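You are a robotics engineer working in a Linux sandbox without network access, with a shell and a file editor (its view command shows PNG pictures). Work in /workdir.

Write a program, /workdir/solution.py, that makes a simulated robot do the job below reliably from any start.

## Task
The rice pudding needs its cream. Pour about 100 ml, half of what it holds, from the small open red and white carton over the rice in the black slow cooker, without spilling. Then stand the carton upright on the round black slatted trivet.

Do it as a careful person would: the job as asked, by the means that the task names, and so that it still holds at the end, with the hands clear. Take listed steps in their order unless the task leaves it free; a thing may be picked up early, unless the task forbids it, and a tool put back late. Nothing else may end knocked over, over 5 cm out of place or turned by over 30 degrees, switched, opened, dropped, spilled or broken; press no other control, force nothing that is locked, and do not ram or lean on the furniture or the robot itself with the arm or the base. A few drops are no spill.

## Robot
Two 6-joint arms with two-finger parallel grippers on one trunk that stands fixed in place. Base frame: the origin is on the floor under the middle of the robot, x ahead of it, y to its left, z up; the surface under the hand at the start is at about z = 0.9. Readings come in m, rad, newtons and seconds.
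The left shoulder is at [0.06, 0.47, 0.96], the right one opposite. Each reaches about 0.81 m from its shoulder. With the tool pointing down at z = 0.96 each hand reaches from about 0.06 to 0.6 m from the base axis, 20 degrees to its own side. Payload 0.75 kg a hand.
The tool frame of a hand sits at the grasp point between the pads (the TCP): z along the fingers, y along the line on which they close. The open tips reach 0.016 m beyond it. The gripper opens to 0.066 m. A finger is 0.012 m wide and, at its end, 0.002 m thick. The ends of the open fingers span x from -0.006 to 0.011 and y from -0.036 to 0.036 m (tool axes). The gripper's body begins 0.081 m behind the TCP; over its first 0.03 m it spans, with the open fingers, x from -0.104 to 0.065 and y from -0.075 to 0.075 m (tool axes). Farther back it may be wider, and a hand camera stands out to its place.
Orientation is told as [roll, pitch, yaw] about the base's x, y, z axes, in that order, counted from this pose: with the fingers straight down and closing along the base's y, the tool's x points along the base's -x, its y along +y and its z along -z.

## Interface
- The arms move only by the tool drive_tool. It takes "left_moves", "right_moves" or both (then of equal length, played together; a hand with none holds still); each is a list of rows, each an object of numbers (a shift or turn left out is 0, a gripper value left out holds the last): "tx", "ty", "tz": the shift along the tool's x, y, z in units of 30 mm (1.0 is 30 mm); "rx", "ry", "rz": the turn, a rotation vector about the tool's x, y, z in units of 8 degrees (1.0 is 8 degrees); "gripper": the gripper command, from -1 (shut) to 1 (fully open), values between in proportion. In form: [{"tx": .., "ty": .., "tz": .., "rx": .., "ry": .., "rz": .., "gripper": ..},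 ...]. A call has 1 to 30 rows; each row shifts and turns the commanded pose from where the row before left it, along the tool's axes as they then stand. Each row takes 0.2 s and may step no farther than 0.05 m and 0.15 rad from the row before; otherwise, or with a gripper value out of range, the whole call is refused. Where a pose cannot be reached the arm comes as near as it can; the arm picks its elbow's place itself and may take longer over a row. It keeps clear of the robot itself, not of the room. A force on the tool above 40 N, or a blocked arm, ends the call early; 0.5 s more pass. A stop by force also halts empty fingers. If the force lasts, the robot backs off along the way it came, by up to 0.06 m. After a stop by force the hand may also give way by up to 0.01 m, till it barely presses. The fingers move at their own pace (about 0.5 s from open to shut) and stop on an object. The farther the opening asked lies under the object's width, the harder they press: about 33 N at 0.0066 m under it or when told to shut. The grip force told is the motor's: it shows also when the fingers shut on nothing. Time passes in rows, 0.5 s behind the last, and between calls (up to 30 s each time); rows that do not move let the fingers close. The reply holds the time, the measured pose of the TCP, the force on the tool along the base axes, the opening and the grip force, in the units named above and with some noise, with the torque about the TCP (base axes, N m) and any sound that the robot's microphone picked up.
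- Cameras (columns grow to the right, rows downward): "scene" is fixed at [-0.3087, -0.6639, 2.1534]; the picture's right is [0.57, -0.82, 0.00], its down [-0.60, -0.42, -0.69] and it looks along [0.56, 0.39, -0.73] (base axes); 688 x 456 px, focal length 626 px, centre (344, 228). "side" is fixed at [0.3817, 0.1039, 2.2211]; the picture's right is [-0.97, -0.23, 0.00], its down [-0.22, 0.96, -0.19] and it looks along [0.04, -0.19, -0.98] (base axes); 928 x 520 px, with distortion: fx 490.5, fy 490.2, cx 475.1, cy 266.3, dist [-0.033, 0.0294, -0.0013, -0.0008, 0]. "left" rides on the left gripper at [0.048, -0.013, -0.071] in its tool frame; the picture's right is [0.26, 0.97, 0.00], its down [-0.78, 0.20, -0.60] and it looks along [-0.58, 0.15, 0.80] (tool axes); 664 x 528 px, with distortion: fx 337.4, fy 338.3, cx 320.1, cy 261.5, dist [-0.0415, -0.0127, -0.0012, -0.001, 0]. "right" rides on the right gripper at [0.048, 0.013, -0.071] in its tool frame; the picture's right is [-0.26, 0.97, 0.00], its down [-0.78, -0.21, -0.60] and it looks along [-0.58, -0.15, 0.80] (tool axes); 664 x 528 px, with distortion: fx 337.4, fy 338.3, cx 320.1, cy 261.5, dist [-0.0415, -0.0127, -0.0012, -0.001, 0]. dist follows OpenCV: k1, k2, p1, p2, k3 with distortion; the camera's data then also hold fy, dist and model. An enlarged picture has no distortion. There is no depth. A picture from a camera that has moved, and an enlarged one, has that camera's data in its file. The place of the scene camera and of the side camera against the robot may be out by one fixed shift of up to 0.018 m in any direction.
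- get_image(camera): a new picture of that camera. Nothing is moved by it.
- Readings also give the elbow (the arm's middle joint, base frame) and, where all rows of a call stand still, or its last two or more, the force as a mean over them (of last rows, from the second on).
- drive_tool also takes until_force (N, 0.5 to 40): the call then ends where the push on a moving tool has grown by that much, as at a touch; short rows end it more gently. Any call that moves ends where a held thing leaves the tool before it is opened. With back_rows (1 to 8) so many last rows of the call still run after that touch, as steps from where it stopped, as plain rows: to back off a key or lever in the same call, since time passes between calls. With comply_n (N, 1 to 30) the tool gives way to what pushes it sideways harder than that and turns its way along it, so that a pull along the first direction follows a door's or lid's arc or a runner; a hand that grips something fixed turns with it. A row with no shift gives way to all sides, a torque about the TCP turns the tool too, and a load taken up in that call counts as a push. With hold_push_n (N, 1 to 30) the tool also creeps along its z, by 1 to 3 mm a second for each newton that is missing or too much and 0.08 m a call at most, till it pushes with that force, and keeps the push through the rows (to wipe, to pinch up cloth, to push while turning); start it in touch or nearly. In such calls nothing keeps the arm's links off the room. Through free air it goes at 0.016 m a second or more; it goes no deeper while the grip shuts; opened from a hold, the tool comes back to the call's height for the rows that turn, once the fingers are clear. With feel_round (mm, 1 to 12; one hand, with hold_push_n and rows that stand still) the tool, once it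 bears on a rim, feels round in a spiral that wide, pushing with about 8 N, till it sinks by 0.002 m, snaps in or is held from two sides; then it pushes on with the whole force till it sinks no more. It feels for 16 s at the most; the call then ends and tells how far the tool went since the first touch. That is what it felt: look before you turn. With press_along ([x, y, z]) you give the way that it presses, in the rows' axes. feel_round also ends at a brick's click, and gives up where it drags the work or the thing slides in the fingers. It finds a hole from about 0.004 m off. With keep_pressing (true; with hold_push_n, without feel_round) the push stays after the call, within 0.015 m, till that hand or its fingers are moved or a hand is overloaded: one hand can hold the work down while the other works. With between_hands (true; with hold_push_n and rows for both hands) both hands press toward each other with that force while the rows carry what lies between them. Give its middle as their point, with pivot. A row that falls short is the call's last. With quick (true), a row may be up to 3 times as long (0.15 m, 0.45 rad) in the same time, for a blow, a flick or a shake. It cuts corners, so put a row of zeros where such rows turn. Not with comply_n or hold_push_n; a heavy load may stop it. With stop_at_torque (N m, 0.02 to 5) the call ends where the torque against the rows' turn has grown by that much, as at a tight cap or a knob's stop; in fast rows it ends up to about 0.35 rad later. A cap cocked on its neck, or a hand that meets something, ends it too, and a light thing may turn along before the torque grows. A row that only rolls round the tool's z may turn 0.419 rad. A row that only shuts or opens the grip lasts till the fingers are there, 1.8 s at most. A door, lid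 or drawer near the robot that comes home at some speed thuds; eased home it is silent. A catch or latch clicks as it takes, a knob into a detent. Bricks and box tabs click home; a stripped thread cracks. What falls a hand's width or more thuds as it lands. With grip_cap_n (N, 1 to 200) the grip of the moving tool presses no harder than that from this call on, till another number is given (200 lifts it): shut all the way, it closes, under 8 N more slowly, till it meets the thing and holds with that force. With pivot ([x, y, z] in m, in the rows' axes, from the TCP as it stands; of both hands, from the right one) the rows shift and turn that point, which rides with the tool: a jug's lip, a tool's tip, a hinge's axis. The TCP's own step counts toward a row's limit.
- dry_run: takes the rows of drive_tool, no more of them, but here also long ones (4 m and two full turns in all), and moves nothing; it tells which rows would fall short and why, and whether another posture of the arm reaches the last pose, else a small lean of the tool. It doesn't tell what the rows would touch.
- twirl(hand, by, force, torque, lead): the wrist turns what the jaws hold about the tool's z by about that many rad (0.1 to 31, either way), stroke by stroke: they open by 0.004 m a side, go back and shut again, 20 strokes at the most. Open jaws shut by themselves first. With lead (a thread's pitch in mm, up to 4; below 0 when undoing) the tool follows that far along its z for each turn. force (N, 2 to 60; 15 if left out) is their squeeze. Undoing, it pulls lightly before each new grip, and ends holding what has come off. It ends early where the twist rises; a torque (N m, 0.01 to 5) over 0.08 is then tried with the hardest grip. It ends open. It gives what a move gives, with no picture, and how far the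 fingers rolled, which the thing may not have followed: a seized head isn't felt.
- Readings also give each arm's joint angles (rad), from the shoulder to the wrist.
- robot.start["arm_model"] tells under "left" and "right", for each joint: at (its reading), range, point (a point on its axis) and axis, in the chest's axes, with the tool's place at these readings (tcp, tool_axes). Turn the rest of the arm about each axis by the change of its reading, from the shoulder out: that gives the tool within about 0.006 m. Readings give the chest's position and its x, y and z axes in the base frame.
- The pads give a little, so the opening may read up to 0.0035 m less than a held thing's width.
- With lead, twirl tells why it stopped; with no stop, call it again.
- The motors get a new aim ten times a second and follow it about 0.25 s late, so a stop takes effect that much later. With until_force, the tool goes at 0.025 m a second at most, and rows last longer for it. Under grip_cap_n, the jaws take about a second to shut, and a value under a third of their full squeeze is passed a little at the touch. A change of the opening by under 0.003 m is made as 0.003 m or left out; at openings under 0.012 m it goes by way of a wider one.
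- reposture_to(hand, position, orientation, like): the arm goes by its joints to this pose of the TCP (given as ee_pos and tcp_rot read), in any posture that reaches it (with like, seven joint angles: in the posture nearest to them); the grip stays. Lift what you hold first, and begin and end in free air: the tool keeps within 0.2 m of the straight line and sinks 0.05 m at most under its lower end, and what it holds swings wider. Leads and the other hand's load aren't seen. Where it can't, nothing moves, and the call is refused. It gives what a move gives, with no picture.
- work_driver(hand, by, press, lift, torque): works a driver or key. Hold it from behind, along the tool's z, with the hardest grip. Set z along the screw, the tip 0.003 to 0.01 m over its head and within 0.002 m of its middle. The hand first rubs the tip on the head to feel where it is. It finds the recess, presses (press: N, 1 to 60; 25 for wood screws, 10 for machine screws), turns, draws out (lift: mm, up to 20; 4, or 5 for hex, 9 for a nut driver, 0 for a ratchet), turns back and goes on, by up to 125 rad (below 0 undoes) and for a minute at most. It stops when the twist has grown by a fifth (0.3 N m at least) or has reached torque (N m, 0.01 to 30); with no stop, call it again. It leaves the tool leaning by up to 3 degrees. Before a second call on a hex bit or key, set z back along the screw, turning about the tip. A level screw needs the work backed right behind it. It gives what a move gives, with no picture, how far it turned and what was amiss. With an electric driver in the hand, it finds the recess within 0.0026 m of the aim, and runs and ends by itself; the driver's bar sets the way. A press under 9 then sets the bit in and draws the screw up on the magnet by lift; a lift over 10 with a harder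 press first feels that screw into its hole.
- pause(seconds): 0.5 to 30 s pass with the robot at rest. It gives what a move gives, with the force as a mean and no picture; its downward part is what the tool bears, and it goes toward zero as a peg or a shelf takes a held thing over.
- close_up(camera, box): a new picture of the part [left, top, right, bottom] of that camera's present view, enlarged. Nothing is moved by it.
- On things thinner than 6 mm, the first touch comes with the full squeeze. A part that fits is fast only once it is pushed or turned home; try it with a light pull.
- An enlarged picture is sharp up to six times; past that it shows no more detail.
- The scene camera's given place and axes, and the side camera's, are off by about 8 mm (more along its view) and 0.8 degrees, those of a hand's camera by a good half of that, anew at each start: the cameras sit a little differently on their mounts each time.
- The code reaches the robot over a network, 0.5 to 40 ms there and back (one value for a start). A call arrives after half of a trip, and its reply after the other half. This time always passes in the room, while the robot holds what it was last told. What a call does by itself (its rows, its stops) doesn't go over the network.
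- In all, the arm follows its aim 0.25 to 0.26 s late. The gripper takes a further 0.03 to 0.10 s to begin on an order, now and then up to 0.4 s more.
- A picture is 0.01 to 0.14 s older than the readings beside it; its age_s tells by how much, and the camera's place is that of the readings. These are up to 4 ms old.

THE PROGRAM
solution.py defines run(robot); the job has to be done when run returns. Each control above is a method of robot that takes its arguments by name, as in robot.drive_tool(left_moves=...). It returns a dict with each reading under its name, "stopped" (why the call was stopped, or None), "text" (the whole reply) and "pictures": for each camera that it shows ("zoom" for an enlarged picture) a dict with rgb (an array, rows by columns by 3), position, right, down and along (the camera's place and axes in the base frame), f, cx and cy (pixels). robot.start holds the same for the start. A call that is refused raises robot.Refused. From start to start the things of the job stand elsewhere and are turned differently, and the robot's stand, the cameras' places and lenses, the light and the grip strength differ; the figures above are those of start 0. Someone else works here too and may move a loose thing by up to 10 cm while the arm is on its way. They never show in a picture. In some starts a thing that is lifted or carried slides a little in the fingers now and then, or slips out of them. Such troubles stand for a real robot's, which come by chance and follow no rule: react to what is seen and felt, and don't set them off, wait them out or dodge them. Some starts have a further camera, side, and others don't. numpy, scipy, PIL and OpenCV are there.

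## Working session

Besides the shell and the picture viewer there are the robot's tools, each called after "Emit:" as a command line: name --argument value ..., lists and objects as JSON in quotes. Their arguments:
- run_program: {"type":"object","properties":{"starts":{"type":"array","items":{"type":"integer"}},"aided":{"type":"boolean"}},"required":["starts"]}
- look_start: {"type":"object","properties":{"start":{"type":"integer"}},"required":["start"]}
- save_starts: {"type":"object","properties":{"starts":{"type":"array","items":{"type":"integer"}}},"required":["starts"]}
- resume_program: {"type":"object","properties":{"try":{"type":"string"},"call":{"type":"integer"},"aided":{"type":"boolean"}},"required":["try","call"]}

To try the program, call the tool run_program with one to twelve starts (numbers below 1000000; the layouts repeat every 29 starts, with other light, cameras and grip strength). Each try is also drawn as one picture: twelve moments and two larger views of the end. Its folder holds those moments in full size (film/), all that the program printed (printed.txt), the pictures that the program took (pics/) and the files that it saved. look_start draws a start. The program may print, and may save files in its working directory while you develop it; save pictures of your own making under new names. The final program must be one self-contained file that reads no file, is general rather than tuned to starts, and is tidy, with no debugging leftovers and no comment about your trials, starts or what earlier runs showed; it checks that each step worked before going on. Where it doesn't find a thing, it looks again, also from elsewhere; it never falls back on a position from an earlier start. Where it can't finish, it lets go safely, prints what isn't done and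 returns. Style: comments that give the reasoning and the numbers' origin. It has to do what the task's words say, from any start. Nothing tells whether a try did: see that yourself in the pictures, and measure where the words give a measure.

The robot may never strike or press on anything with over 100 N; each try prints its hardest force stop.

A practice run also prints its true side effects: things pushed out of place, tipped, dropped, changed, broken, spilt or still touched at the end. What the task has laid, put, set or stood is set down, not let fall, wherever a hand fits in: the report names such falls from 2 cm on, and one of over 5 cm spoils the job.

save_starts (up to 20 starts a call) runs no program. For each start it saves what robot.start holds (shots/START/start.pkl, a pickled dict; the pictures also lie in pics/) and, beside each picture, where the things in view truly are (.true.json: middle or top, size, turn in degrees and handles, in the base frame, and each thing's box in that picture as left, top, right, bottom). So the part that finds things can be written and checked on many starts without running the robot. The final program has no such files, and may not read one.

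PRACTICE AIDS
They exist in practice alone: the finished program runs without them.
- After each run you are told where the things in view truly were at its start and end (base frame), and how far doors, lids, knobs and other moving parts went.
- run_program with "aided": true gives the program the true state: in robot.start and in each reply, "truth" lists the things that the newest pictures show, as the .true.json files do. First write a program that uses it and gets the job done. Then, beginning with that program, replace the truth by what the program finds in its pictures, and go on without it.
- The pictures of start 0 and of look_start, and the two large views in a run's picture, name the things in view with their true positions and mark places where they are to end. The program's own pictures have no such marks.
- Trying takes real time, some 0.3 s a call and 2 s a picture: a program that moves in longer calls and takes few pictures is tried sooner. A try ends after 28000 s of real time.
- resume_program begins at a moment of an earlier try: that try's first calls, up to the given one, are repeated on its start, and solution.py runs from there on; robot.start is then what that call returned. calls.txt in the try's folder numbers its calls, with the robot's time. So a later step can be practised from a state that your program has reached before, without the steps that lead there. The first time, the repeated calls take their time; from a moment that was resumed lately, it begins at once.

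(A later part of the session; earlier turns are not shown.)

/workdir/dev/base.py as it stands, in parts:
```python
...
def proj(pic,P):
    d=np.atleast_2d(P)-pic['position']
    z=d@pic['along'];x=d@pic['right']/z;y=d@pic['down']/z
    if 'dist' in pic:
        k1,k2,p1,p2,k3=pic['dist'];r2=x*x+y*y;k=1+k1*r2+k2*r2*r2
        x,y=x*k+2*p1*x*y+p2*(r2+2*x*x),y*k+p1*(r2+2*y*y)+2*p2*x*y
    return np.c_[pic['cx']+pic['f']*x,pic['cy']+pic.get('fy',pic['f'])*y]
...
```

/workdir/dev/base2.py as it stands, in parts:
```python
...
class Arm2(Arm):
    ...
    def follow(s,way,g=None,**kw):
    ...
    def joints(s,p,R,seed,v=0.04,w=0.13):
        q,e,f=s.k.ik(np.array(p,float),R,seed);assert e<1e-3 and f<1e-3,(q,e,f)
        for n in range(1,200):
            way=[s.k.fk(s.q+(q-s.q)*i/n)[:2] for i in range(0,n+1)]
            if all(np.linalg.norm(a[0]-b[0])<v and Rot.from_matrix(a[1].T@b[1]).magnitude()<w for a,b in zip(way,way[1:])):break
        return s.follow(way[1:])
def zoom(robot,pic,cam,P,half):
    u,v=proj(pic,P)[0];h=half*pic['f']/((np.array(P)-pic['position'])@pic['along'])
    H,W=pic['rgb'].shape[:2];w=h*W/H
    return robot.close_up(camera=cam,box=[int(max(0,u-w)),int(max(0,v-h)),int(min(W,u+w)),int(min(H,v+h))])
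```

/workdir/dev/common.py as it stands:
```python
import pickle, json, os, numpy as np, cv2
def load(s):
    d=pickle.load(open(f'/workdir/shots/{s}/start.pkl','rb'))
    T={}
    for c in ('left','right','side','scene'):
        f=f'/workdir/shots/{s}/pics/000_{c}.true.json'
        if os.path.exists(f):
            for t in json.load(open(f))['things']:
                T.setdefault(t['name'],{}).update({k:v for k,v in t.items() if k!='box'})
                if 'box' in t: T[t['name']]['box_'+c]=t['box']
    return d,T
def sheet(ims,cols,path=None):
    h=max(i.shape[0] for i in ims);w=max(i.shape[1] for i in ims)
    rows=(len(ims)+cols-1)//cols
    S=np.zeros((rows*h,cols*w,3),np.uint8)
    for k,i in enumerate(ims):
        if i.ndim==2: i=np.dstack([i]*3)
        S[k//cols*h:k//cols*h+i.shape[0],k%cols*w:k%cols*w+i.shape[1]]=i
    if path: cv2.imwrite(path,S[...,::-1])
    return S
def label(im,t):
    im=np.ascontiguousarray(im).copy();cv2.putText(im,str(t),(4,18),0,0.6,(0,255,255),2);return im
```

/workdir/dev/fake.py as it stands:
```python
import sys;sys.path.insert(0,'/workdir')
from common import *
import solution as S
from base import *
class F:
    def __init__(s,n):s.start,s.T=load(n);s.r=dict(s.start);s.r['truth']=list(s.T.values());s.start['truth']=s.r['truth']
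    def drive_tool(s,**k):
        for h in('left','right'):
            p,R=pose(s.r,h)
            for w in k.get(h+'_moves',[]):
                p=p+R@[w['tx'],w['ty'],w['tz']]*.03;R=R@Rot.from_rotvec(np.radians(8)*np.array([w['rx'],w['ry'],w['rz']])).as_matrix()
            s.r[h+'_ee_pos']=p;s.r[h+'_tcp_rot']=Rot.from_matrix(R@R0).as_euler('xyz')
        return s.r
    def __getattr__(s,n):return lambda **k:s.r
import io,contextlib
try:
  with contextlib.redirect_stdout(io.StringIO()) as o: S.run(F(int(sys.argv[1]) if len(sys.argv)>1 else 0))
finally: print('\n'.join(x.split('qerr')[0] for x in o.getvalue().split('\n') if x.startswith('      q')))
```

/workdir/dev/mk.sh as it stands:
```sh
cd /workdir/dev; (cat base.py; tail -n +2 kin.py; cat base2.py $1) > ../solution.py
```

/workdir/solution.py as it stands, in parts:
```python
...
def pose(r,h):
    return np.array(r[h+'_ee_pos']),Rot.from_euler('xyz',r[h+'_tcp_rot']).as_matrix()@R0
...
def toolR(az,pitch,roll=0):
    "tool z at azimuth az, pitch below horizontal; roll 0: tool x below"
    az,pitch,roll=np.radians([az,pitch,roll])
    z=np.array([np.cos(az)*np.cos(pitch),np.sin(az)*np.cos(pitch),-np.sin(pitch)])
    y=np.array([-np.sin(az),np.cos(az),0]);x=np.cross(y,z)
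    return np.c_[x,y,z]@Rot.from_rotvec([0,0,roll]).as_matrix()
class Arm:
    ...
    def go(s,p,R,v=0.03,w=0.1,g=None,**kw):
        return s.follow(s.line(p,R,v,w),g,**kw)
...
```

Emit:
run_program --starts '[0]' --aided true

```text
start 0: the program crashed; ended at 100 s after 115 calls; force stops 1, the hardest at 40 N; side effects: cream carton tipped; cream carton is still touched; crock is still touched; picture: runs/005_start0/film.png
truly, at the start (base frame, m): heavy cream carton middle [0.39, -0.05, 0.966], turned -90.0 degrees; stoneware crock middle [0.75, -0.35, 1.008], turned -90.0 degrees; trivet middle [0.356, 0.221, 0.909], turned 5.0 degrees; lid middle [0.33, -0.25, 0.905], turned -90.0 degrees; stoneware jug middle [0.62, -0.556, 0.993], turned 94.0 degrees; measuring cup middle [0.62, 0.54, 0.926], turned -15.0 degrees; slow cooker dial middle [0.603, -0.35, 0.943], turned to 0.0 degrees (shut 0.0, open 180.0); cinnamon sugar jar middle [0.594, -0.23, 0.981], turned -90.0 degrees; spoon middle [0.61, 0.42, 0.909], turned 10.0 degrees; top drawer middle [0.495, 0.475, 0.778], slid to 0.0 (shut 0.0, open 0.465)
truly, at the end (base frame, m): heavy cream carton middle [0.745, -0.439, 1.104], turned -158.0 degrees; stoneware crock middle [0.746, -0.351, 1.009], turned -91.0 degrees; trivet middle [0.356, 0.221, 0.909], turned 5.0 degrees; wooden spoon middle [0.7, -0.289, 1.042], turned -6.0 degrees; slow cooker middle [0.748, -0.35, 0.984], turned -90.0 degrees; stoneware jug middle [0.619, -0.558, 0.994], turned 95.0 degrees; slow cooker dial middle [0.603, -0.35, 0.942], turned to 0.0 degrees (shut 0.0, open 180.0); cinnamon sugar jar middle [0.594, -0.23, 0.981], turned -90.0 degrees; glass jar lid middle [1.013, -0.351, 1.096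], turned -152.0 degrees; clear jar wire bail middle [0.995, -0.316, 1.042], turned to 104.0 degrees (shut 0.0, open 104.0); mesh strainer middle [0.57, 0.059, 1.018], turned -38.0 degrees; preserving jar middle [1.014, -0.352, 0.995], turned -152.0 degrees; pig bowl middle [1.021, -0.504, 0.95], turned -98.0 degrees; mixing bowl middle [0.611, 0.026, 0.974], turned -90.0 degrees; zinc jar lid middle [1.024, -0.185, 1.084], turned -90.0 degrees; salt shaker middle [0.566, -0.094, 0.935], turned -90.0 degrees
truly, parts that move: slow cooker dial turns from 0 (shut) to 180 (open) degrees: 0 at the start, 0 to 0 on the way, 0 at the end; top drawer slides from 0 (shut) to 465 (open) mm: 0 at the start, 0 to 0 on the way, 0 at the end; clear jar wire bail turns from 0 (shut) to 104 (open) degrees: 104 at the start, 104 to 104 on the way, 104 at the end
2.   9.   5. -22.   9.  28.]
TILT 90 84.0 [84] []
t 80.8 cmd [ 0.7423 -0.4267  1.1652] err mm [  0.8   1.  -10.9] deg [ 0.5  1.2 -0.2] F [-15.7, -0.3, -6.4] [0.0, 0.17, 0.01] w 0.0543 12.8 None
      q [0.06 0.48 1.03 0.03 0.32 1.5 ] qerr [ 2.  7. 10. -7.  4. 18.]
TILT 92 85.4 [86] []
t 84.2 cmd [ 0.7427 -0.4267  1.1666] err mm [ 0.7  0.9 -9.9] deg [ 0.5  1.3 -0.2] F [-26.4, -0.7, -11.6] [0.25, -0.34, -0.01] w 0.0543 12.6 None
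      q [0.06 0.48 1.02 0.03 0.33 1.47] qerr [ 2.  7.  8. -9.  8. 20.]
TILT 94 87.0 [88] []
t 87.7 cmd [ 0.7431 -0.4266  1.1681] err mm [ 0.6  0.4 -8.1] deg [ 0.5  1.1 -0.3] F [-26.5, -0.8, -11.0] [0.19, -0.13, -0.01] w 0.0543 12.3 None
      q [0.06 0.48 1.01 0.03 0.33 1.44] qerr [  2.   6.   5. -10.   7.  19.]
TILT 96 89.2 [90] []
t 91.3 cmd [ 0.7435 -0.4265  1.1695] err mm [ 0.2  1.3 -9.2] deg [0.3 1.2 0.1] F [-27.1, -1.1, -9.7] [0.08, 0.05, 0.0] w 0.0543 15.3 None
      q [0.06 0.49 1.01 0.03 0.34 1.4 ] qerr [ 2.  3. 11.  2.  6.  5.]
TILT 98 90.9 [91] []
t 94.7 cmd [ 0.7439 -0.4263  1.1709] err mm [ 0.6  0.1 -7.1] deg [ 0.3  1.  -0.2] F [-28.0, -2.1, -10.6] [0.0, -0.33, -0.03] w 0.054 15.7 None
      q [0.06 0.49 1.   0.03 0.35 1.37] qerr [  2.   5.   5. -10.   7.  16.]
TILT 100 92.6 [93] []
t 99.4 cmd [ 0.736  -0.4201  1.1434] err mm [  7.1  -2.1 -21.2] deg [-0.4  1.9 -0.4] F [26.8, 0.2, 6.7] [0.03, 0.71, 0.14] w 0.054 15.4 None
      q [ 0.07  0.45  1.15 -0.02  0.23  2.11] qerr [ -2.  38. -13. -19.   8.  16.]
t 100.4 cmd [ 0.6433 -0.413   1.2152] err mm [ 88.8  -7.2 -92.3] deg [-11.7   1.5   3. ] F [-4.8, 0.7, -7.1] [0.1, -0.56, -0.45] w 0.054 15.6 stopped in row 3 (right hand): the force on the tool passed its limit at 40 N (the readings are from after the stop); the commanded pose is now the measured one
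      q [ 0.11  0.12  1.4  -0.13  0.32  2.49] qerr [ -32.  335. -210.   68.  -86. -280.]
Traceback (most recent call last):
  File "solution.py", line 119, in run
    a.go(at(45)[0]+[-0.09,0,0.08],at(45)[1],v=0.02,w=0.07)
    ~~~~^^^^^^^^^^^^^^^^^^^^^^^^^^^^^^^^^^^^^^^^^^^^^^^^^^
  File "solution.py", line 42, in go
    return s.follow(s.line(p,R,v,w),g,**kw)
           ~~~~~~~~^^^^^^^^^^^^^^^^^^^^^^^^
  File "solution.py", line 77, in follow
    assert not r['stopped']
           ^^^^^^^^^^^^^^^^
AssertionError
```

```bash
cd /workdir/dev; grep -E "TILT|^\[" ../runs/005_start0/printed.txt | cut -c1-100| tr '\n' ';'; python3 -c "
from common import *
import glob
fs=sorted(glob.glob('../runs/005_start0/pics/*.png'))
r=[i for i,f in enumerate(fs) if 'right' in f][3:]
L=lambda f:cv2.imread(f)[...,::-1]
sheet([label(cv2.resize(L(fs[i]),None,fx=.6,fy=.6,interpolation=cv2.INTER_AREA),62+2*k) for k,i in enumerate(r)],5,'a.png')
sheet([label(L(fs[r[k]+j])[:456,:664],62+2*k) for j in(1,2) for k in (10,14,19)],3,'b.png')
"
```

```text
[ 0.04278027  0.00243709 -0.01514989] [ 0.92191691 -0.00348644 -0.38737199];TILT 62 58.2 [59] [];TILT 64 59.9 [61] [];TILT 66 61.6 [62] [];TILT 68 63.3 [64] [];TILT 70 65.6 [66] [];TILT 72 67.5 [68] [];TILT 74 69.2 [70] [];TILT 76 71.1 [72] [];TILT 78 72.7 [73] [];TILT 80 74.3 [75] [];TILT 82 76.0 [77] [];TILT 84 78.1 [79] [];TILT 86 79.9 [80] [];TILT 88 81.6 [82] [];TILT 90 84.0 [84] [];TILT 92 85.4 [86] [];TILT 94 87.0 [88] [];TILT 96 89.2 [90] [];TILT 98 90.9 [91] [];TILT 100 92.6 [93] [];
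```

View /workdir/dev/a.png

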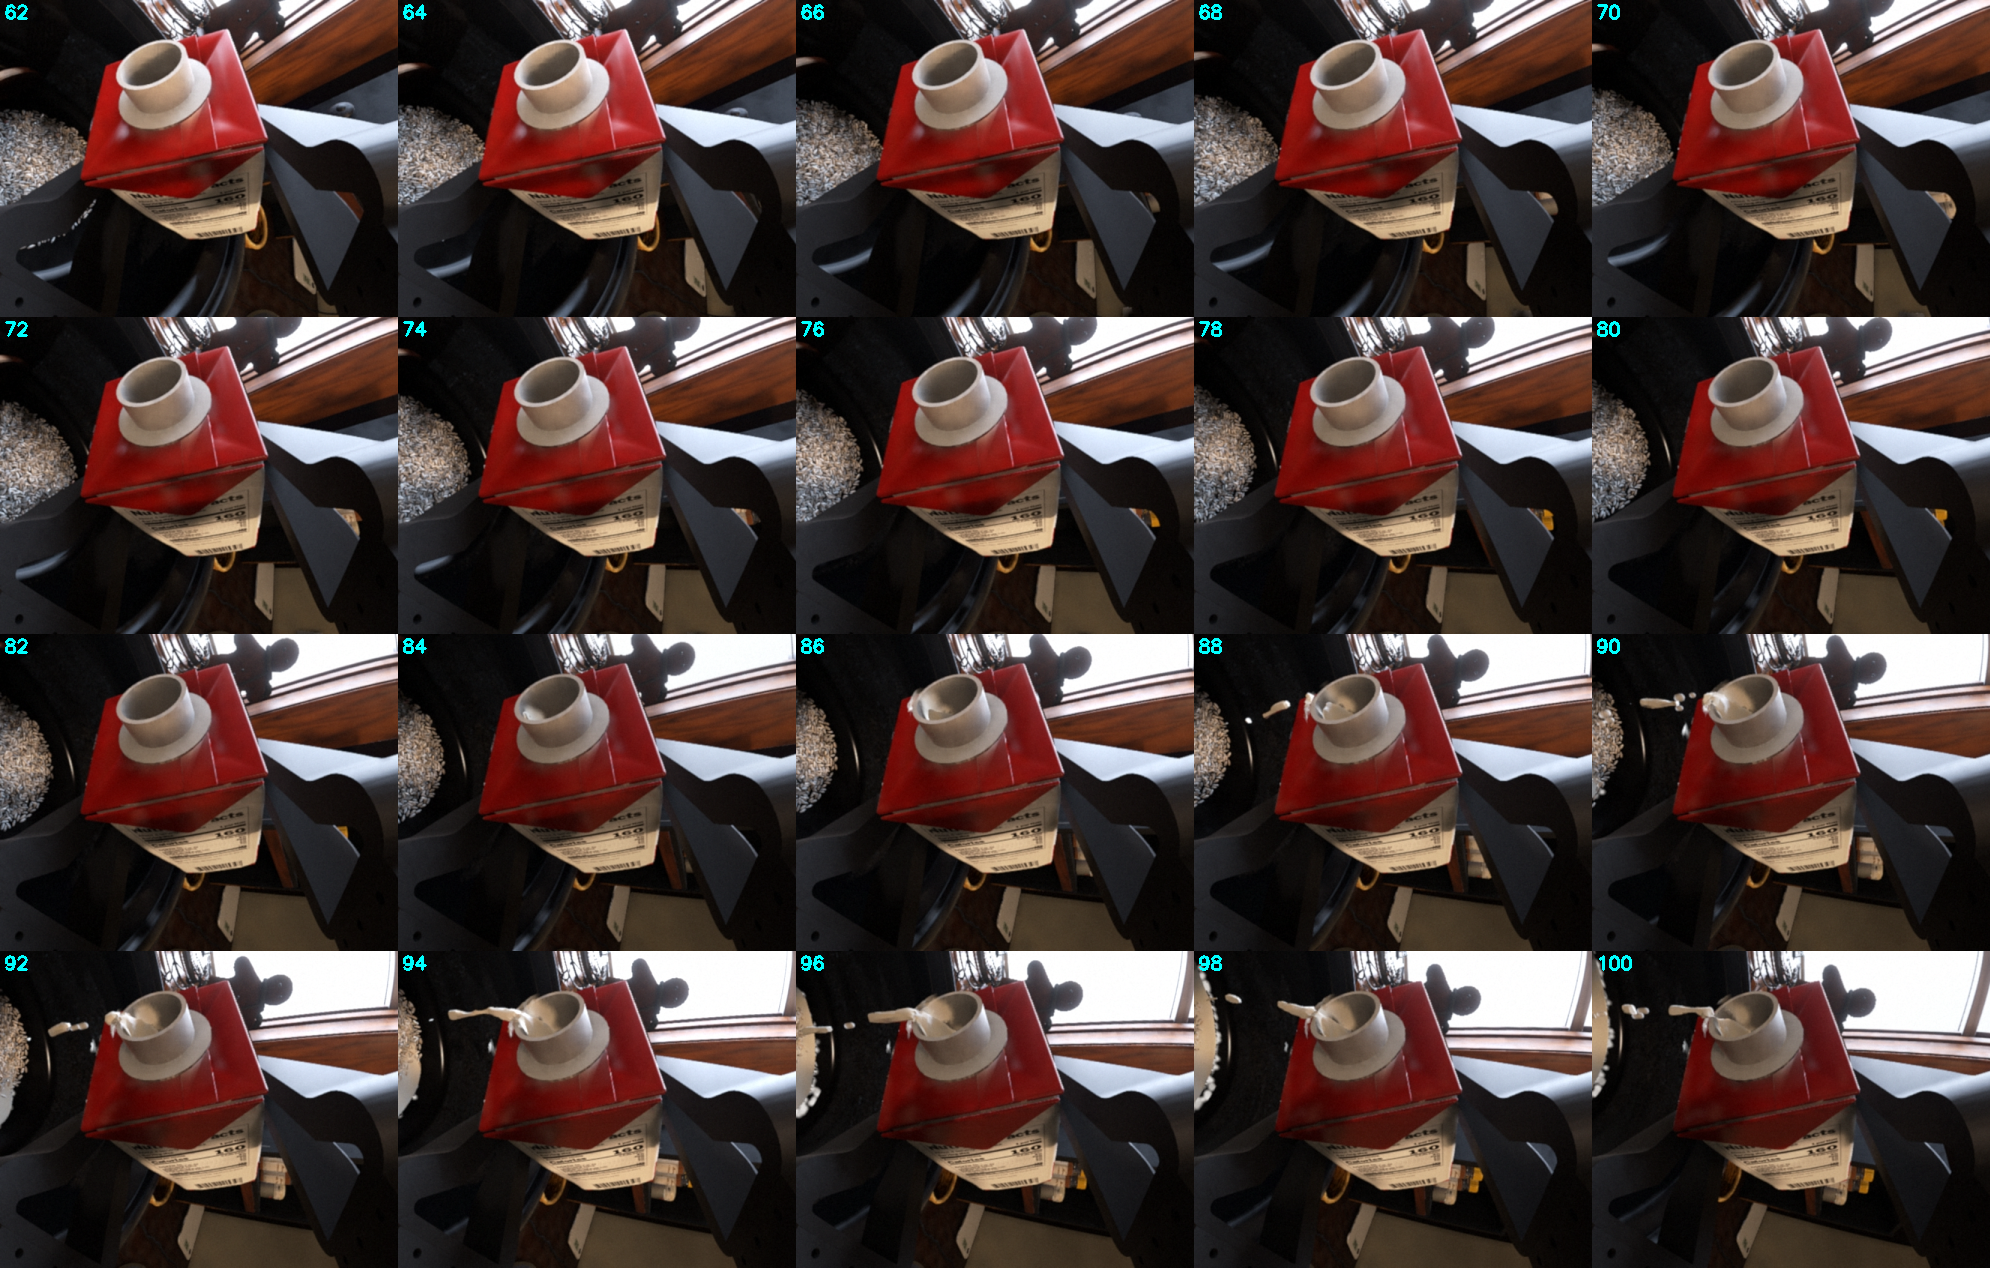

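View /workdir/dev/b.png

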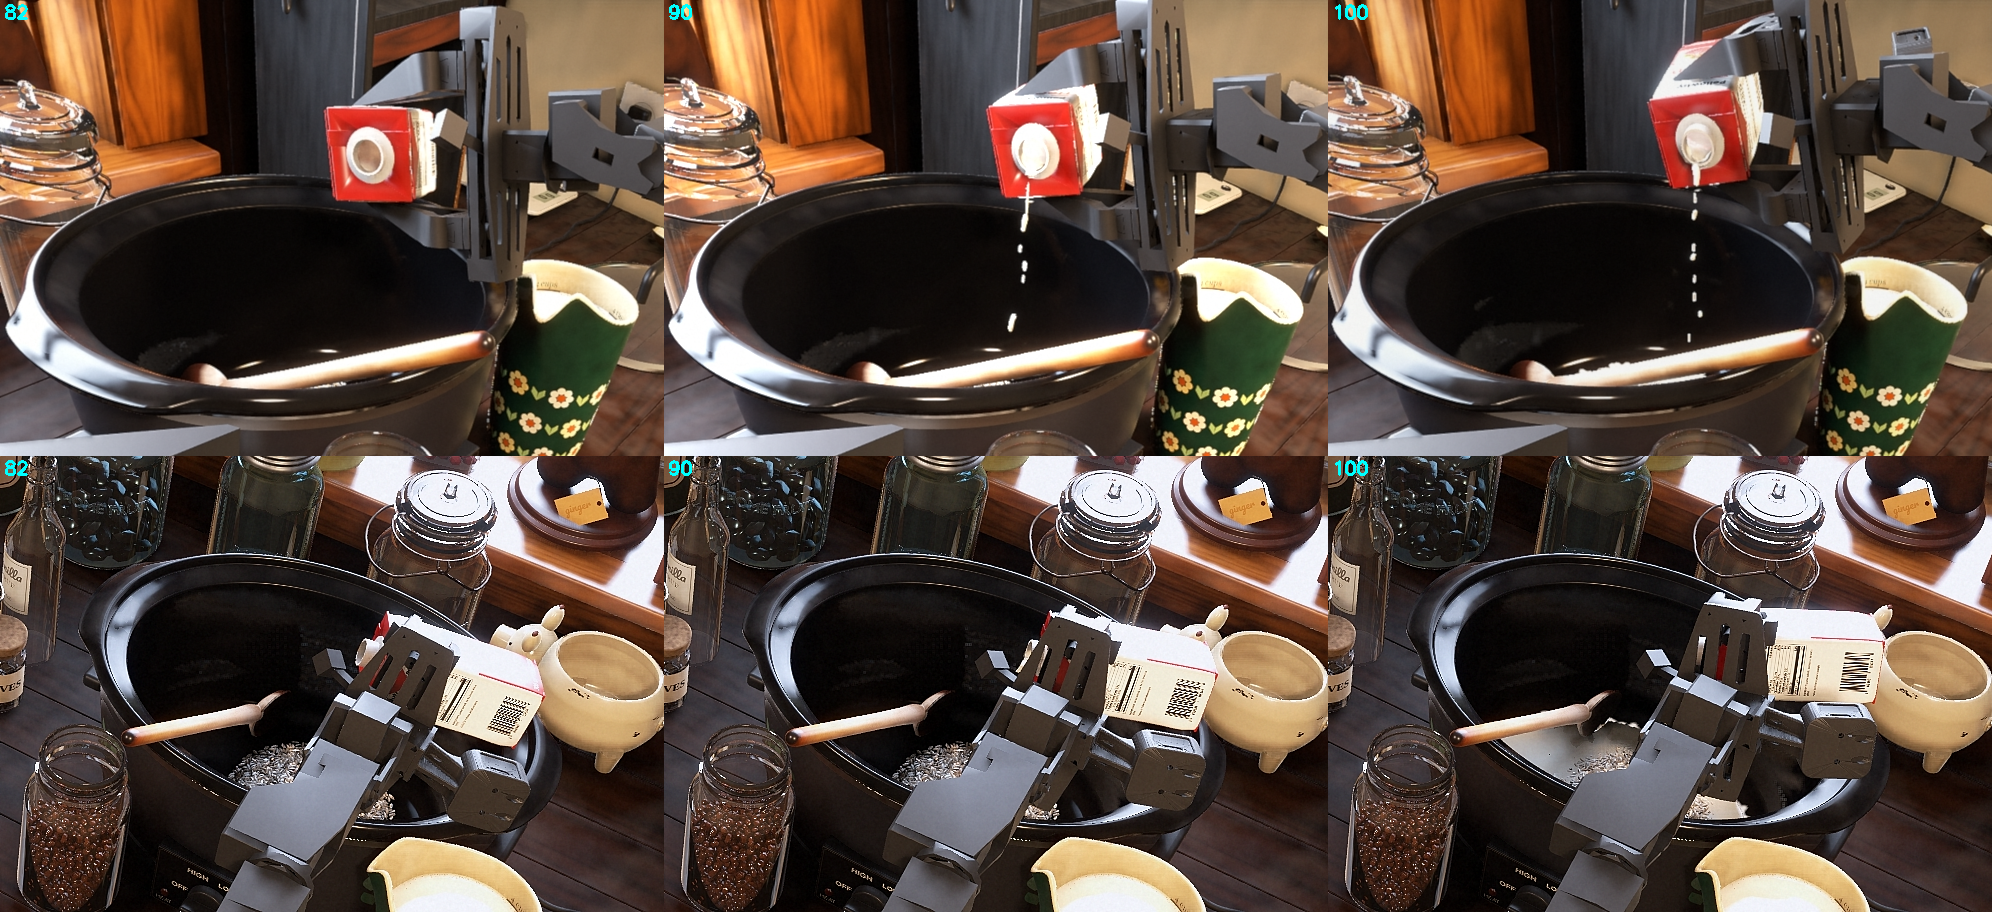

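```bash
cd /workdir/dev; ls -l --time-style=full-iso ../runs/005_start0 ../solution.py | cut -c30-; cat >> base2.py <<'E'
def aim(a,eye,target,up):
    "tool pose that puts the hand camera at eye, looking at target, picture's top toward up"
    pic=a.robot.start['pictures'][a.h];p,R=pose(a.robot.start,a.h)
    C=R.T@np.c_[pic['right'],pic['down'],pic['along']];c=R.T@(pic['position']-p)
    z=np.array(target,float)-eye;z/=np.linalg.norm(z);x=np.cross(z,up);x/=np.linalg.norm(x)
    Q=Rot.from_matrix(np.c_[x,np.cross(z,x),z]@C.T).as_matrix()
    return np.array(eye)-Q@c,Q
E
cat > exp.py <<'E'
def peek(robot,a,sp):
    for ang in (0,15,24,32):
        d=np.array([0,-np.sin(np.radians(ang)),np.cos(np.radians(ang))])
        eye=sp+0.14*d
        p,R=aim(a,eye,sp+[0,-0.03,0],[0,1,0.3])
        a.go(p,R)
        pic=robot.get_image(camera='right')['pictures']['right']
        zoom(robot,pic,'right',sp,0.02)
def run(robot):
    a=Arm2(robot,'right')
    AL=22;G=toolR(90,AL,180);sp=np.array([0.39,-0.05,1.027])
    a.joints([0.39,-0.18,1.14],G,[0.5,0,1.6,1,1,2])
    peek(robot,a,sp)
    a.go([0.388,-0.13,1.1],G)
    a.go([0.388,-0.12,1.01],G)
    r=a.go([0.388,-0.050,0.990],G,v=0.01)
    a.go(a.p,G,g=-1,grip_cap_n=15)
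    p,R=pose(a.r,'right');lipT=R.T@(np.array([0.39,-0.05,1.033])-p);axT=R.T@[0,0,1];print(lipT,axT)
    a.go(a.p+[0,0,0.07],G,v=0.01)
    a.go([0.39,-0.2,1.15],G,v=0.02)
    a.go([0.42,-0.45,1.15],toolR(25,AL,180),v=0.02,w=0.07)
    lip=np.array([0.45,-0.42,1.08])
    def at(t):
        R=toolR(12,AL,180-t)
        return lip-R@lipT,R
    a.go(*at(60),v=0.02,w=0.07)
    a.follow([at(t) for t in range(62,101,2)])
    for k in range(8):
        r=robot.pause(seconds=2)
        r2=robot.get_image(camera='right');p,R=pose(r,'right')
        print('TILT',np.degrees(np.arccos((R@axT)[2])).round(1),[t['tilt'] for t in r2['truth'] if 'carton' in t['name']])
    a.follow([at(t) for t in range(95,59,-5)])
    a.go([0.42,-0.45,1.15],toolR(25,AL,180),v=0.02,w=0.07)
    a.go([0.39,-0.2,1.15],G,v=0.02)
    a.go([0.388,-0.05,1.05],G,v=0.02)
    a.go([0.388,-0.05,0.985],G,v=0.005)
    a.go(a.p,G,g=1)
    a.go([0.388,-0.13,1.02],G,v=0.01)
    a.go([0.388,-0.13,1.1],G)
    peek(robot,a,sp)
E
sh mk.sh exp.py; python3 fake.py
```

```text
 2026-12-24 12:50:58.728817646 +0000 ../solution.py



214 1970-01-01 00:00:00.000000000 +0000 calls.txt
096 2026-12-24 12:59:07.531368052 +0000 film
745 1970-01-01 00:00:00.000000000 +0000 film.png
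096 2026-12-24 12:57:47.089656686 +0000 pics
226 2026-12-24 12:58:25.975604888 +0000 printed.txt
280 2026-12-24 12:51:21.271646482 +0000 solution.py
      q [ 0.31 -0.03  1.76  1.22  1.23  1.53] 
      q [0.77 0.37 1.05 0.31 1.42 2.08] 
      q [0.68 0.22 1.39 0.58 1.14 1.85] 
      q [0.62 0.17 1.55 0.8  1.02 1.63] 
      q [0.57 0.14 1.68 1.04 0.96 1.4 ] 
      q [0.44 0.05 1.8  1.28 1.07 1.46] 
      q [0.47 0.18 1.95 1.46 0.99 1.14] 
      q [0.62 0.32 1.82 1.54 0.86 1.14] 
      q [0.62 0.32 1.82 1.54 0.86 1.14] 
      q [0.62 0.22 1.71 1.36 0.88 1.41] 
      q [ 0.25 -0.05  1.75  1.21  1.29  1.54] 
      q [-0.29 -0.52  2.18  1.1   0.77  1.86] 
      q [-0.09 -0.34  2.38  1.79  0.28  0.18] 
      q [-0.1  -0.34  2.29  1.47  0.29 -0.2 ] 
      q [-0.09 -0.34  2.38  1.79  0.28  0.18] 
      q [-0.29 -0.52  2.18  1.1   0.77  1.86] 
      q [ 0.25 -0.05  1.75  1.21  1.29  1.54] 
      q [0.62 0.23 1.73 1.39 0.87 1.37] 
      q [0.62 0.33 1.83 1.55 0.85 1.12] 
      q [0.62 0.33 1.83 1.55 0.85 1.12] 
      q [0.44 0.15 1.95 1.43 1.01 1.16] 
      q [0.44 0.05 1.8  1.28 1.07 1.46] 
      q [0.77 0.37 1.05 0.31 1.42 2.08] 
      q [0.68 0.22 1.39 0.58 1.14 1.85] 
      q [0.62 0.17 1.55 0.8  1.02 1.63] 
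      q [0.57 0.14 1.68 1.04 0.96 1.4 ] 
```

Emit:
run_program --starts '[0]' --aided true

```text
start 0: the program ran to its end; ended at 78 s after 58 calls; force stops 0; side effects: spilled 77 ml or g; something was spilt; picture: runs/006_start0/film.png
truly, at the start (base frame, m): heavy cream carton middle [0.39, -0.05, 0.966], turned -90.0 degrees; stoneware crock middle [0.75, -0.35, 1.008], turned -90.0 degrees; trivet middle [0.356, 0.221, 0.909], turned 5.0 degrees; lid middle [0.33, -0.25, 0.905], turned -90.0 degrees; stoneware jug middle [0.62, -0.556, 0.993], turned 94.0 degrees; measuring cup middle [0.62, 0.54, 0.926], turned -15.0 degrees; slow cooker dial middle [0.603, -0.35, 0.943], turned to 0.0 degrees (shut 0.0, open 180.0); cinnamon sugar jar middle [0.594, -0.23, 0.981], turned -90.0 degrees; spoon middle [0.61, 0.42, 0.909], turned 10.0 degrees; top drawer middle [0.495, 0.475, 0.778], slid to 0.0 (shut 0.0, open 0.465)
truly, at the end (base frame, m): heavy cream carton middle [0.393, -0.046, 0.966], turned -90.0 degrees; stoneware crock middle [0.75, -0.35, 1.008], turned -90.0 degrees; trivet middle [0.356, 0.221, 0.909], turned 5.0 degrees; salt shaker middle [0.566, -0.094, 0.935], turned -90.0 degrees; lid middle [0.33, -0.25, 0.905], turned -90.0 degrees; mesh strainer middle [0.57, 0.059, 1.018], turned -38.0 degrees; cinnamon sugar jar middle [0.594, -0.23, 0.981], turned -90.0 degrees; mixing bowl middle [0.611, 0.026, 0.974], turned -90.0 degrees; slow cooker dial middle [0.603, -0.35, 0.943], turned to 0.0 degrees (shut 0.0, open 180.0); cork stopper middle [0.747, -0.061, 0.974], turned -60.0 degrees; wooden spoon middle [0.702, -0.29, 1.042], turned -5.0 degrees; spice jar middle [0.747, -0.061, 0.937], turned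 -60.0 degrees; measuring cup middle [0.62, 0.54, 0.926], turned -15.0 degrees; spoon middle [0.61, 0.42, 0.909], turned 10.0 degrees; top drawer middle [0.495, 0.475, 0.778], slid to 0.0 (shut 0.0, open 0.465); syrup bottle middle [0.816, -0.051, 1.014], turned -125.0 degrees
truly, parts that move: slow cooker dial turns from 0 (shut) to 180 (open) degrees: 0 at the start, 0 to 0 on the way, 0 at the end; top drawer slides from 0 (shut) to 465 (open) mm: 0 at the start, 0 to 0 on the way, 0 at the end
, -0.04, 0.45] w 0.0543 12.6 None
      q [-0.1  -0.35  2.38  1.78  0.29  0.18] qerr [-7.  2. -5. -5.  5. -5.]
t 58.1 cmd [ 0.42 -0.45  1.15] err mm [  2.8  -2.7 -13.2] deg [0.  1.6 0. ] F [4.2, 1.9, -11.1] [-0.03, -0.17, -0.34] w 0.054 15.5 None
      q [-0.29 -0.52  2.18  1.1   0.77  1.86] qerr [ -6.  24.  13.   5.   2. -15.]
t 61.2 cmd [ 0.39 -0.2   1.15] err mm [ 1.4 -4.8 -4.5] deg [-0.6  0.4 -0.6] F [-14.1, -3.2, -8.0] [0.1, -0.07, -0.37] w 0.054 16.4 None
      q [ 0.25 -0.05  1.75  1.21  1.29  1.54] qerr [-10.  -4.  10.  -9.  -1.   2.]
t 63.7 cmd [ 0.388 -0.05   1.05 ] err mm [-0.4 -4.  -5. ] deg [-1.2  0.3  0.1] F [-14.2, -11.0, -1.9] [-0.08, 0.09, 0.35] w 0.054 16.4 None
      q [0.62 0.23 1.73 1.39 0.87 1.37] qerr [ -5.  -3.  10. -24.   4.  13.]
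t 67.0 cmd [ 0.388 -0.05   0.985] err mm [ 1.2 -1.1  3.9] deg [-0.2 -0.6  0.1] F [3.3, 0.8, 7.5] [-0.08, 0.08, 0.35] w 0.0543 16.2 None
      q [0.62 0.33 1.83 1.55 0.85 1.12] qerr [ -3.  -7.  -6. -17.   0.   9.]
t 68.8 cmd [ 0.388 -0.05   0.985] err mm [ 1.8 -0.9  4.5] deg [ 0.  -1.   0.2] F [0.2, 1.6, 1.8] [-0.25, -0.19, -0.27] w 0.0661 0.1 None
      q [0.62 0.33 1.83 1.55 0.85 1.12] qerr [ -3.  -7.  -6. -10.   0.  -1.]
t 71.1 cmd [ 0.388 -0.13   1.02 ] err mm [  4.6   0.5 -12.5] deg [-0.9  0.8 -0.2] F [14.9, 9.7, -3.5] [-0.02, -0.15, -0.37] w 0.0661 0.0 None
      q [0.44 0.15 1.95 1.43 1.01 1.16] qerr [-3. 32. -6. -3. -6. -4.]
t 72.2 cmd [ 0.388 -0.13   1.1  ] err mm [  4.3  -0.7 -18.6] deg [-1.1  1.7 -0.3] F [-0.8, 1.9, -10.6] [0.03, -0.12, -0.36] w 0.0661 0.0 None
      q [0.44 0.05 1.8  1.28 1.07 1.46] qerr [-5. 31. 13. -2. -4. -6.]
t 74.5 cmd [ 0.3899 -0.0651  1.0812] err mm [ 0.1 -3.4 -2.6] deg [-0.2  0.  -0.3] F [-15.4, -16.4, -12.0] [0.29, -0.16, -0.06] w 0.0661 0.1 None
      q [0.77 0.37 1.05 0.31 1.42 2.08] qerr [ -3. -12.  24.  -2. -12.  -1.]
t 75.7 cmd [ 0.3899 -0.079   1.0755] err mm [  4.7   0.9 -16.8] deg [-2.   1.1  0.2] F [16.9, 13.7, 5.6] [-0.26, 0.15, 0.12] w 0.0661 0.0 None
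      q [0.68 0.22 1.39 0.58 1.14 1.85] qerr [ -1.  38. -14. -16.  12.   4.]
t 76.6 cmd [ 0.3899 -0.0858  1.0704] err mm [  3.4   1.7 -16.4] deg [-1.9  1.3  0.2] F [15.8, 12.4, 3.3] [-0.18, 0.17, 0.26] w 0.0661 0.0 None
      q [0.62 0.17 1.55 0.8  1.02 1.63] qerr [  2.  36. -12. -19.   8.  10.]
t 77.5 cmd [ 0.3899 -0.0908  1.0653] err mm [  2.5   0.9 -15. ] deg [-1.7  1.3  0.4] F [16.3, 10.6, 2.1] [-0.12, 0.12, 0.3] w 0.0661 0.1 None
      q [0.57 0.14 1.68 1.04 0.96 1.4 ] qerr [  1.  33. -10. -22.   7.  12.]
```

```bash
cd /workdir/dev; grep -E "TILT|^\[" ../runs/006_start0/printed.txt | cut -c1-100| tr '\n' ';'; python3 -c "
from common import *
import glob
fs=sorted(glob.glob('../runs/006_start0/pics/*.png'))
L=lambda f:cv2.imread(f)[...,::-1]
z=[f for f in fs if 'zoom' in f]
sheet([L(f)[30:500,100:570] for f in z],4,'a.png')
r=[f for f in fs if 'right' in f][5:13]
sheet([L(f)[:300,:400] for f in r],4,'b.png')
"
```

```text
[ 0.04229057  0.00243398 -0.01393783] [ 9.23074920e-01  7.69239869e-04 -3.84619422e-01];TILT 89.6 [90];TILT 89.6 [90];TILT 89.6 [90];TILT 89.7 [90];TILT 89.7 [90];TILT 89.7 [90];TILT 89.8 [90];TILT 89.8 [90];
```

View /workdir/dev/a.png

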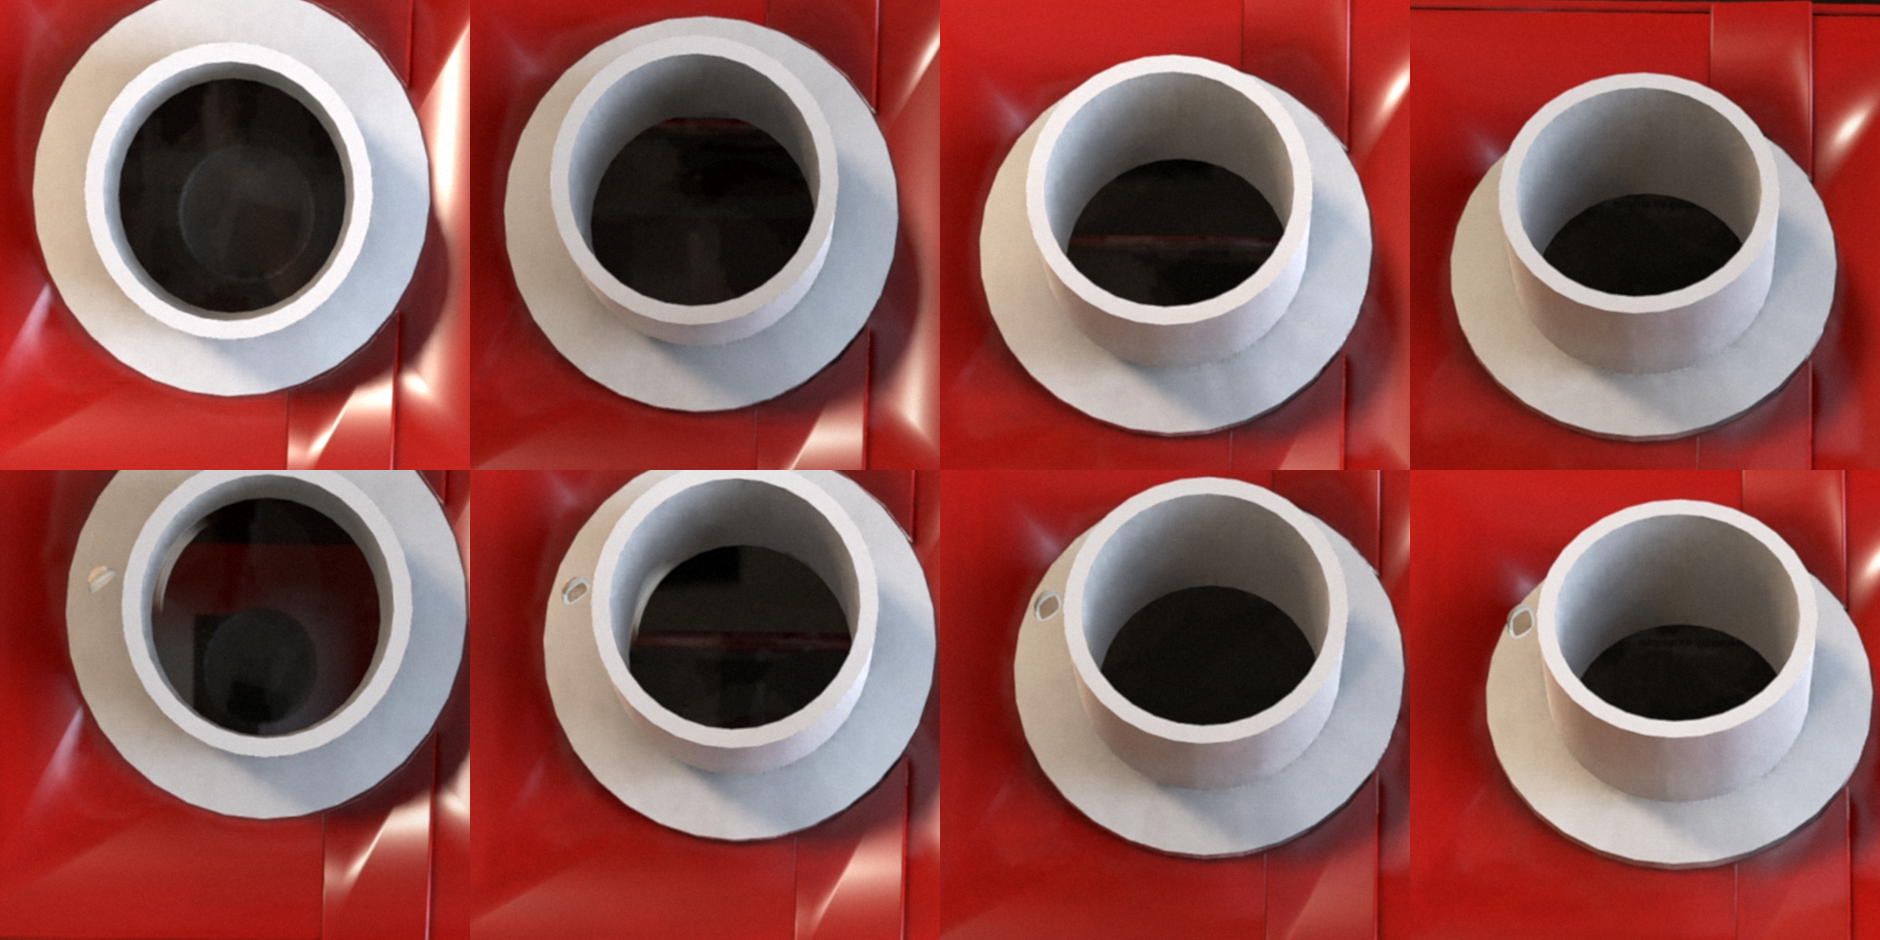

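View /workdir/dev/b.png

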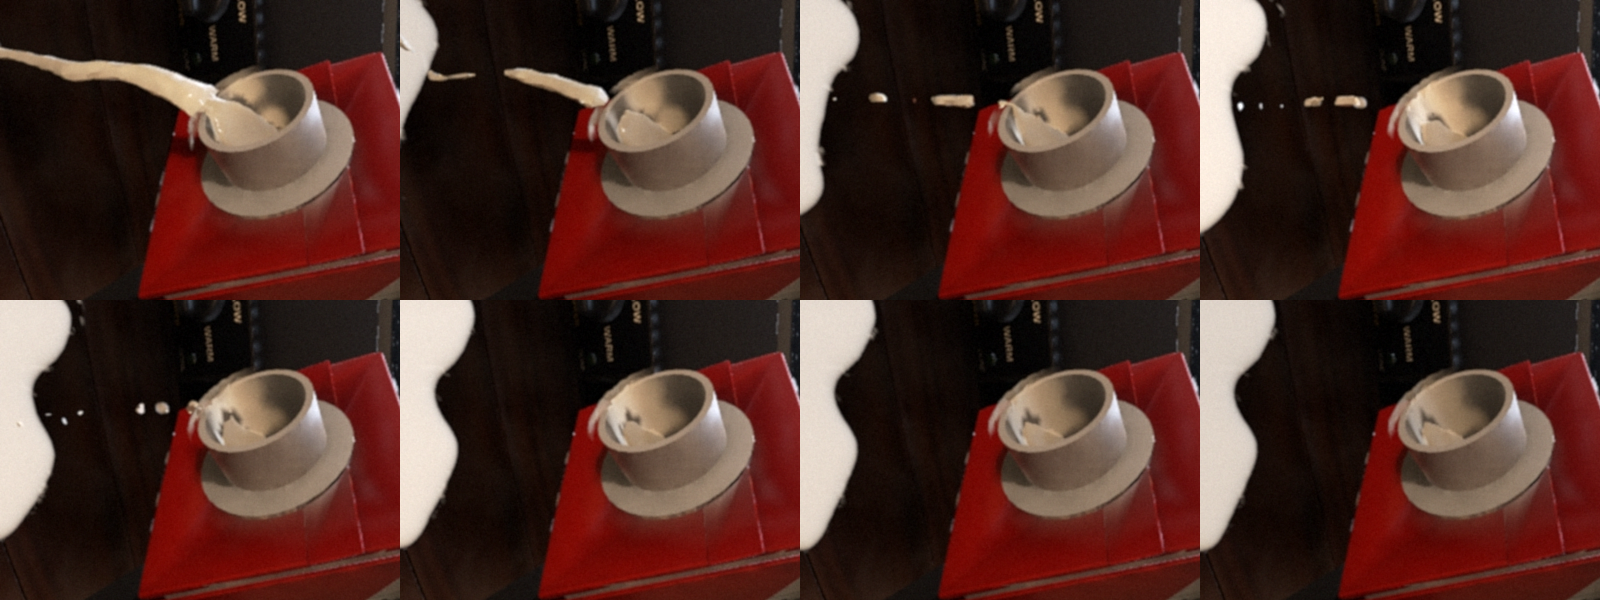

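```bash
cd /workdir/dev; cat > t3.py <<'E'
from common import *;from kin import *
np.set_printoptions(precision=3,suppress=True,linewidth=200)
ims=[]
for s in range(40):
    d,T=load(s)
    for h in('right','left'):
        pic=d['pictures'][h];p,R=pose(d,h)
        if s<10 or s>36: print(s,h,R.T@(pic['position']-p),R.T@pic['along'],R.T@pic['right'],pic['f'],pic['cx'],pic['cy'],pic['rgb'].shape,pic.get('dist'))
        if s<12 and h=='right':
            im=pic['rgb'].copy();im=(255*(im/255)**0.6).astype(np.uint8)
            for x in(-0.006,0.011):
                for y in(-.033,.033):
                    u=proj(pic,p+R@[x,y,0.016])[0];cv2.circle(im,u.astype(int),2,(0,255,0),-1)
            ims.append(label(cv2.resize(im,None,fx=.7,fy=.7,interpolation=cv2.INTER_AREA),s))
sheet(ims,4,'a.png')
print([ (s,list(load(s)[0]['pictures'])) for s in range(40) if len(load(s)[0]['pictures'])!=4])
E
python3 t3.py
```

```text
0 right [ 0.048  0.013 -0.072] [-0.576 -0.153  0.803] [-0.257  0.966 -0.001] 337.4 320.1 261.5 (528, 664, 3) [-0.042 -0.013 -0.001 -0.001  0.   ]
0 left [ 0.048 -0.012 -0.072] [-0.577  0.152  0.803] [0.256 0.967 0.   ] 337.4 320.1 261.5 (528, 664, 3) [-0.042 -0.013 -0.001 -0.001  0.   ]
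1 right [ 0.048  0.013 -0.072] [-0.576 -0.153  0.803] [-0.256  0.967  0.   ] 337.4 320.1 261.5 (528, 664, 3) [-0.042 -0.013 -0.001 -0.001  0.   ]
1 left [ 0.049 -0.013 -0.072] [-0.576  0.152  0.803] [0.257 0.967 0.001] 337.4 320.1 261.5 (528, 664, 3) [-0.042 -0.013 -0.001 -0.001  0.   ]
2 right [ 0.048  0.013 -0.072] [-0.577 -0.153  0.803] [-0.256  0.967  0.   ] 337.4 320.1 261.5 (528, 664, 3) [-0.042 -0.013 -0.001 -0.001  0.   ]
2 left [ 0.048 -0.012 -0.071] [-0.577  0.152  0.803] [ 0.255  0.967 -0.   ] 337.4 320.1 261.5 (528, 664, 3) [-0.042 -0.013 -0.001 -0.001  0.   ]
3 right [ 0.048  0.013 -0.072] [-0.576 -0.153  0.803] [-0.257  0.966 -0.   ] 337.4 320.1 261.5 (528, 664, 3) [-0.042 -0.013 -0.001 -0.001  0.   ]
3 left [ 0.049 -0.013 -0.072] [-0.576  0.152  0.803] [0.255 0.967 0.   ] 337.4 320.1 261.5 (528, 664, 3) [-0.042 -0.013 -0.001 -0.001  0.   ]
4 right [ 0.048  0.013 -0.072] [-0.577 -0.153  0.803] [-0.256  0.967 -0.   ] 337.4 320.1 261.5 (528, 664, 3) [-0.042 -0.013 -0.001 -0.001  0.   ]
4 left [ 0.048 -0.012 -0.071] [-0.578  0.151  0.802] [0.254 0.967 0.001] 337.4 320.1 261.5 (528, 664, 3) [-0.042 -0.013 -0.001 -0.001  0.   ]
5 right [ 0.048  0.012 -0.072] [-0.577 -0.153  0.802] [-0.257  0.966 -0.001] 337.4 320.1 261.5 (528, 664, 3) [-0.042 -0.013 -0.001 -0.001  0.   ]
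5 left [ 0.048 -0.012 -0.072] [-0.577  0.154  0.802] [ 0.256  0.967 -0.001] 337.4 320.1 261.5 (528, 664, 3) [-0.042 -0.013 -0.001 -0.001  0.   ]
6 right [ 0.048  0.013 -0.072] [-0.578 -0.152  0.802] [-0.256  0.967 -0.001] 337.4 320.1 261.5 (528, 664, 3) [-0.042 -0.013 -0.001 -0.001  0.   ]
6 left [ 0.049 -0.013 -0.072] [-0.577  0.153  0.802] [ 0.256  0.967 -0.   ] 337.4 320.1 261.5 (528, 664, 3) [-0.042 -0.013 -0.001 -0.001  0.   ]
7 right [ 0.048  0.013 -0.072] [-0.575 -0.153  0.804] [-0.257  0.966 -0.   ] 337.4 320.1 261.5 (528, 664, 3) [-0.042 -0.013 -0.001 -0.001  0.   ]
7 left [ 0.049 -0.013 -0.072] [-0.575  0.151  0.804] [0.254 0.967 0.   ] 337.4 320.1 261.5 (528, 664, 3) [-0.042 -0.013 -0.001 -0.001  0.   ]
8 right [ 0.048  0.013 -0.072] [-0.577 -0.154  0.802] [-0.257  0.966  0.001] 337.4 320.1 261.5 (528, 664, 3) [-0.042 -0.013 -0.001 -0.001  0.   ]
8 left [ 0.047 -0.012 -0.071] [-0.577  0.152  0.802] [0.255 0.967 0.   ] 337.4 320.1 261.5 (528, 664, 3) [-0.042 -0.013 -0.001 -0.001  0.   ]
9 right [ 0.048  0.013 -0.071] [-0.577 -0.153  0.802] [-0.256  0.967  0.   ] 337.4 320.1 261.5 (528, 664, 3) [-0.042 -0.013 -0.001 -0.001  0.   ]
9 left [ 0.049 -0.013 -0.072] [-0.577  0.153  0.802] [0.257 0.966 0.   ] 337.4 320.1 261.5 (528, 664, 3) [-0.042 -0.013 -0.001 -0.001  0.   ]
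37 right [ 0.048  0.013 -0.072] [-0.578 -0.152  0.802] [-0.256  0.967 -0.001] 337.4 320.1 261.5 (528, 664, 3) [-0.042 -0.013 -0.001 -0.001  0.   ]
37 left [ 0.048 -0.012 -0.072] [-0.578  0.153  0.802] [ 0.255  0.967 -0.001] 337.4 320.1 261.5 (528, 664, 3) [-0.042 -0.013 -0.001 -0.001  0.   ]
38 right [ 0.048  0.013 -0.072] [-0.576 -0.153  0.803] [-0.256  0.967  0.   ] 337.4 320.1 261.5 (528, 664, 3) [-0.042 -0.013 -0.001 -0.001  0.   ]
38 left [ 0.048 -0.014 -0.072] [-0.577  0.153  0.802] [ 0.256  0.967 -0.001] 337.4 320.1 261.5 (528, 664, 3) [-0.042 -0.013 -0.001 -0.001  0.   ]
39 right [ 0.048  0.013 -0.072] [-0.578 -0.153  0.802] [-0.256  0.967 -0.001] 337.4 320.1 261.5 (528, 664, 3) [-0.042 -0.013 -0.001 -0.001  0.   ]
39 left [ 0.047 -0.012 -0.071] [-0.578  0.154  0.801] [ 0.256  0.967 -0.001] 337.4 320.1 261.5 (528, 664, 3) [-0.042 -0.013 -0.001 -0.001  0.   ]
[]
```

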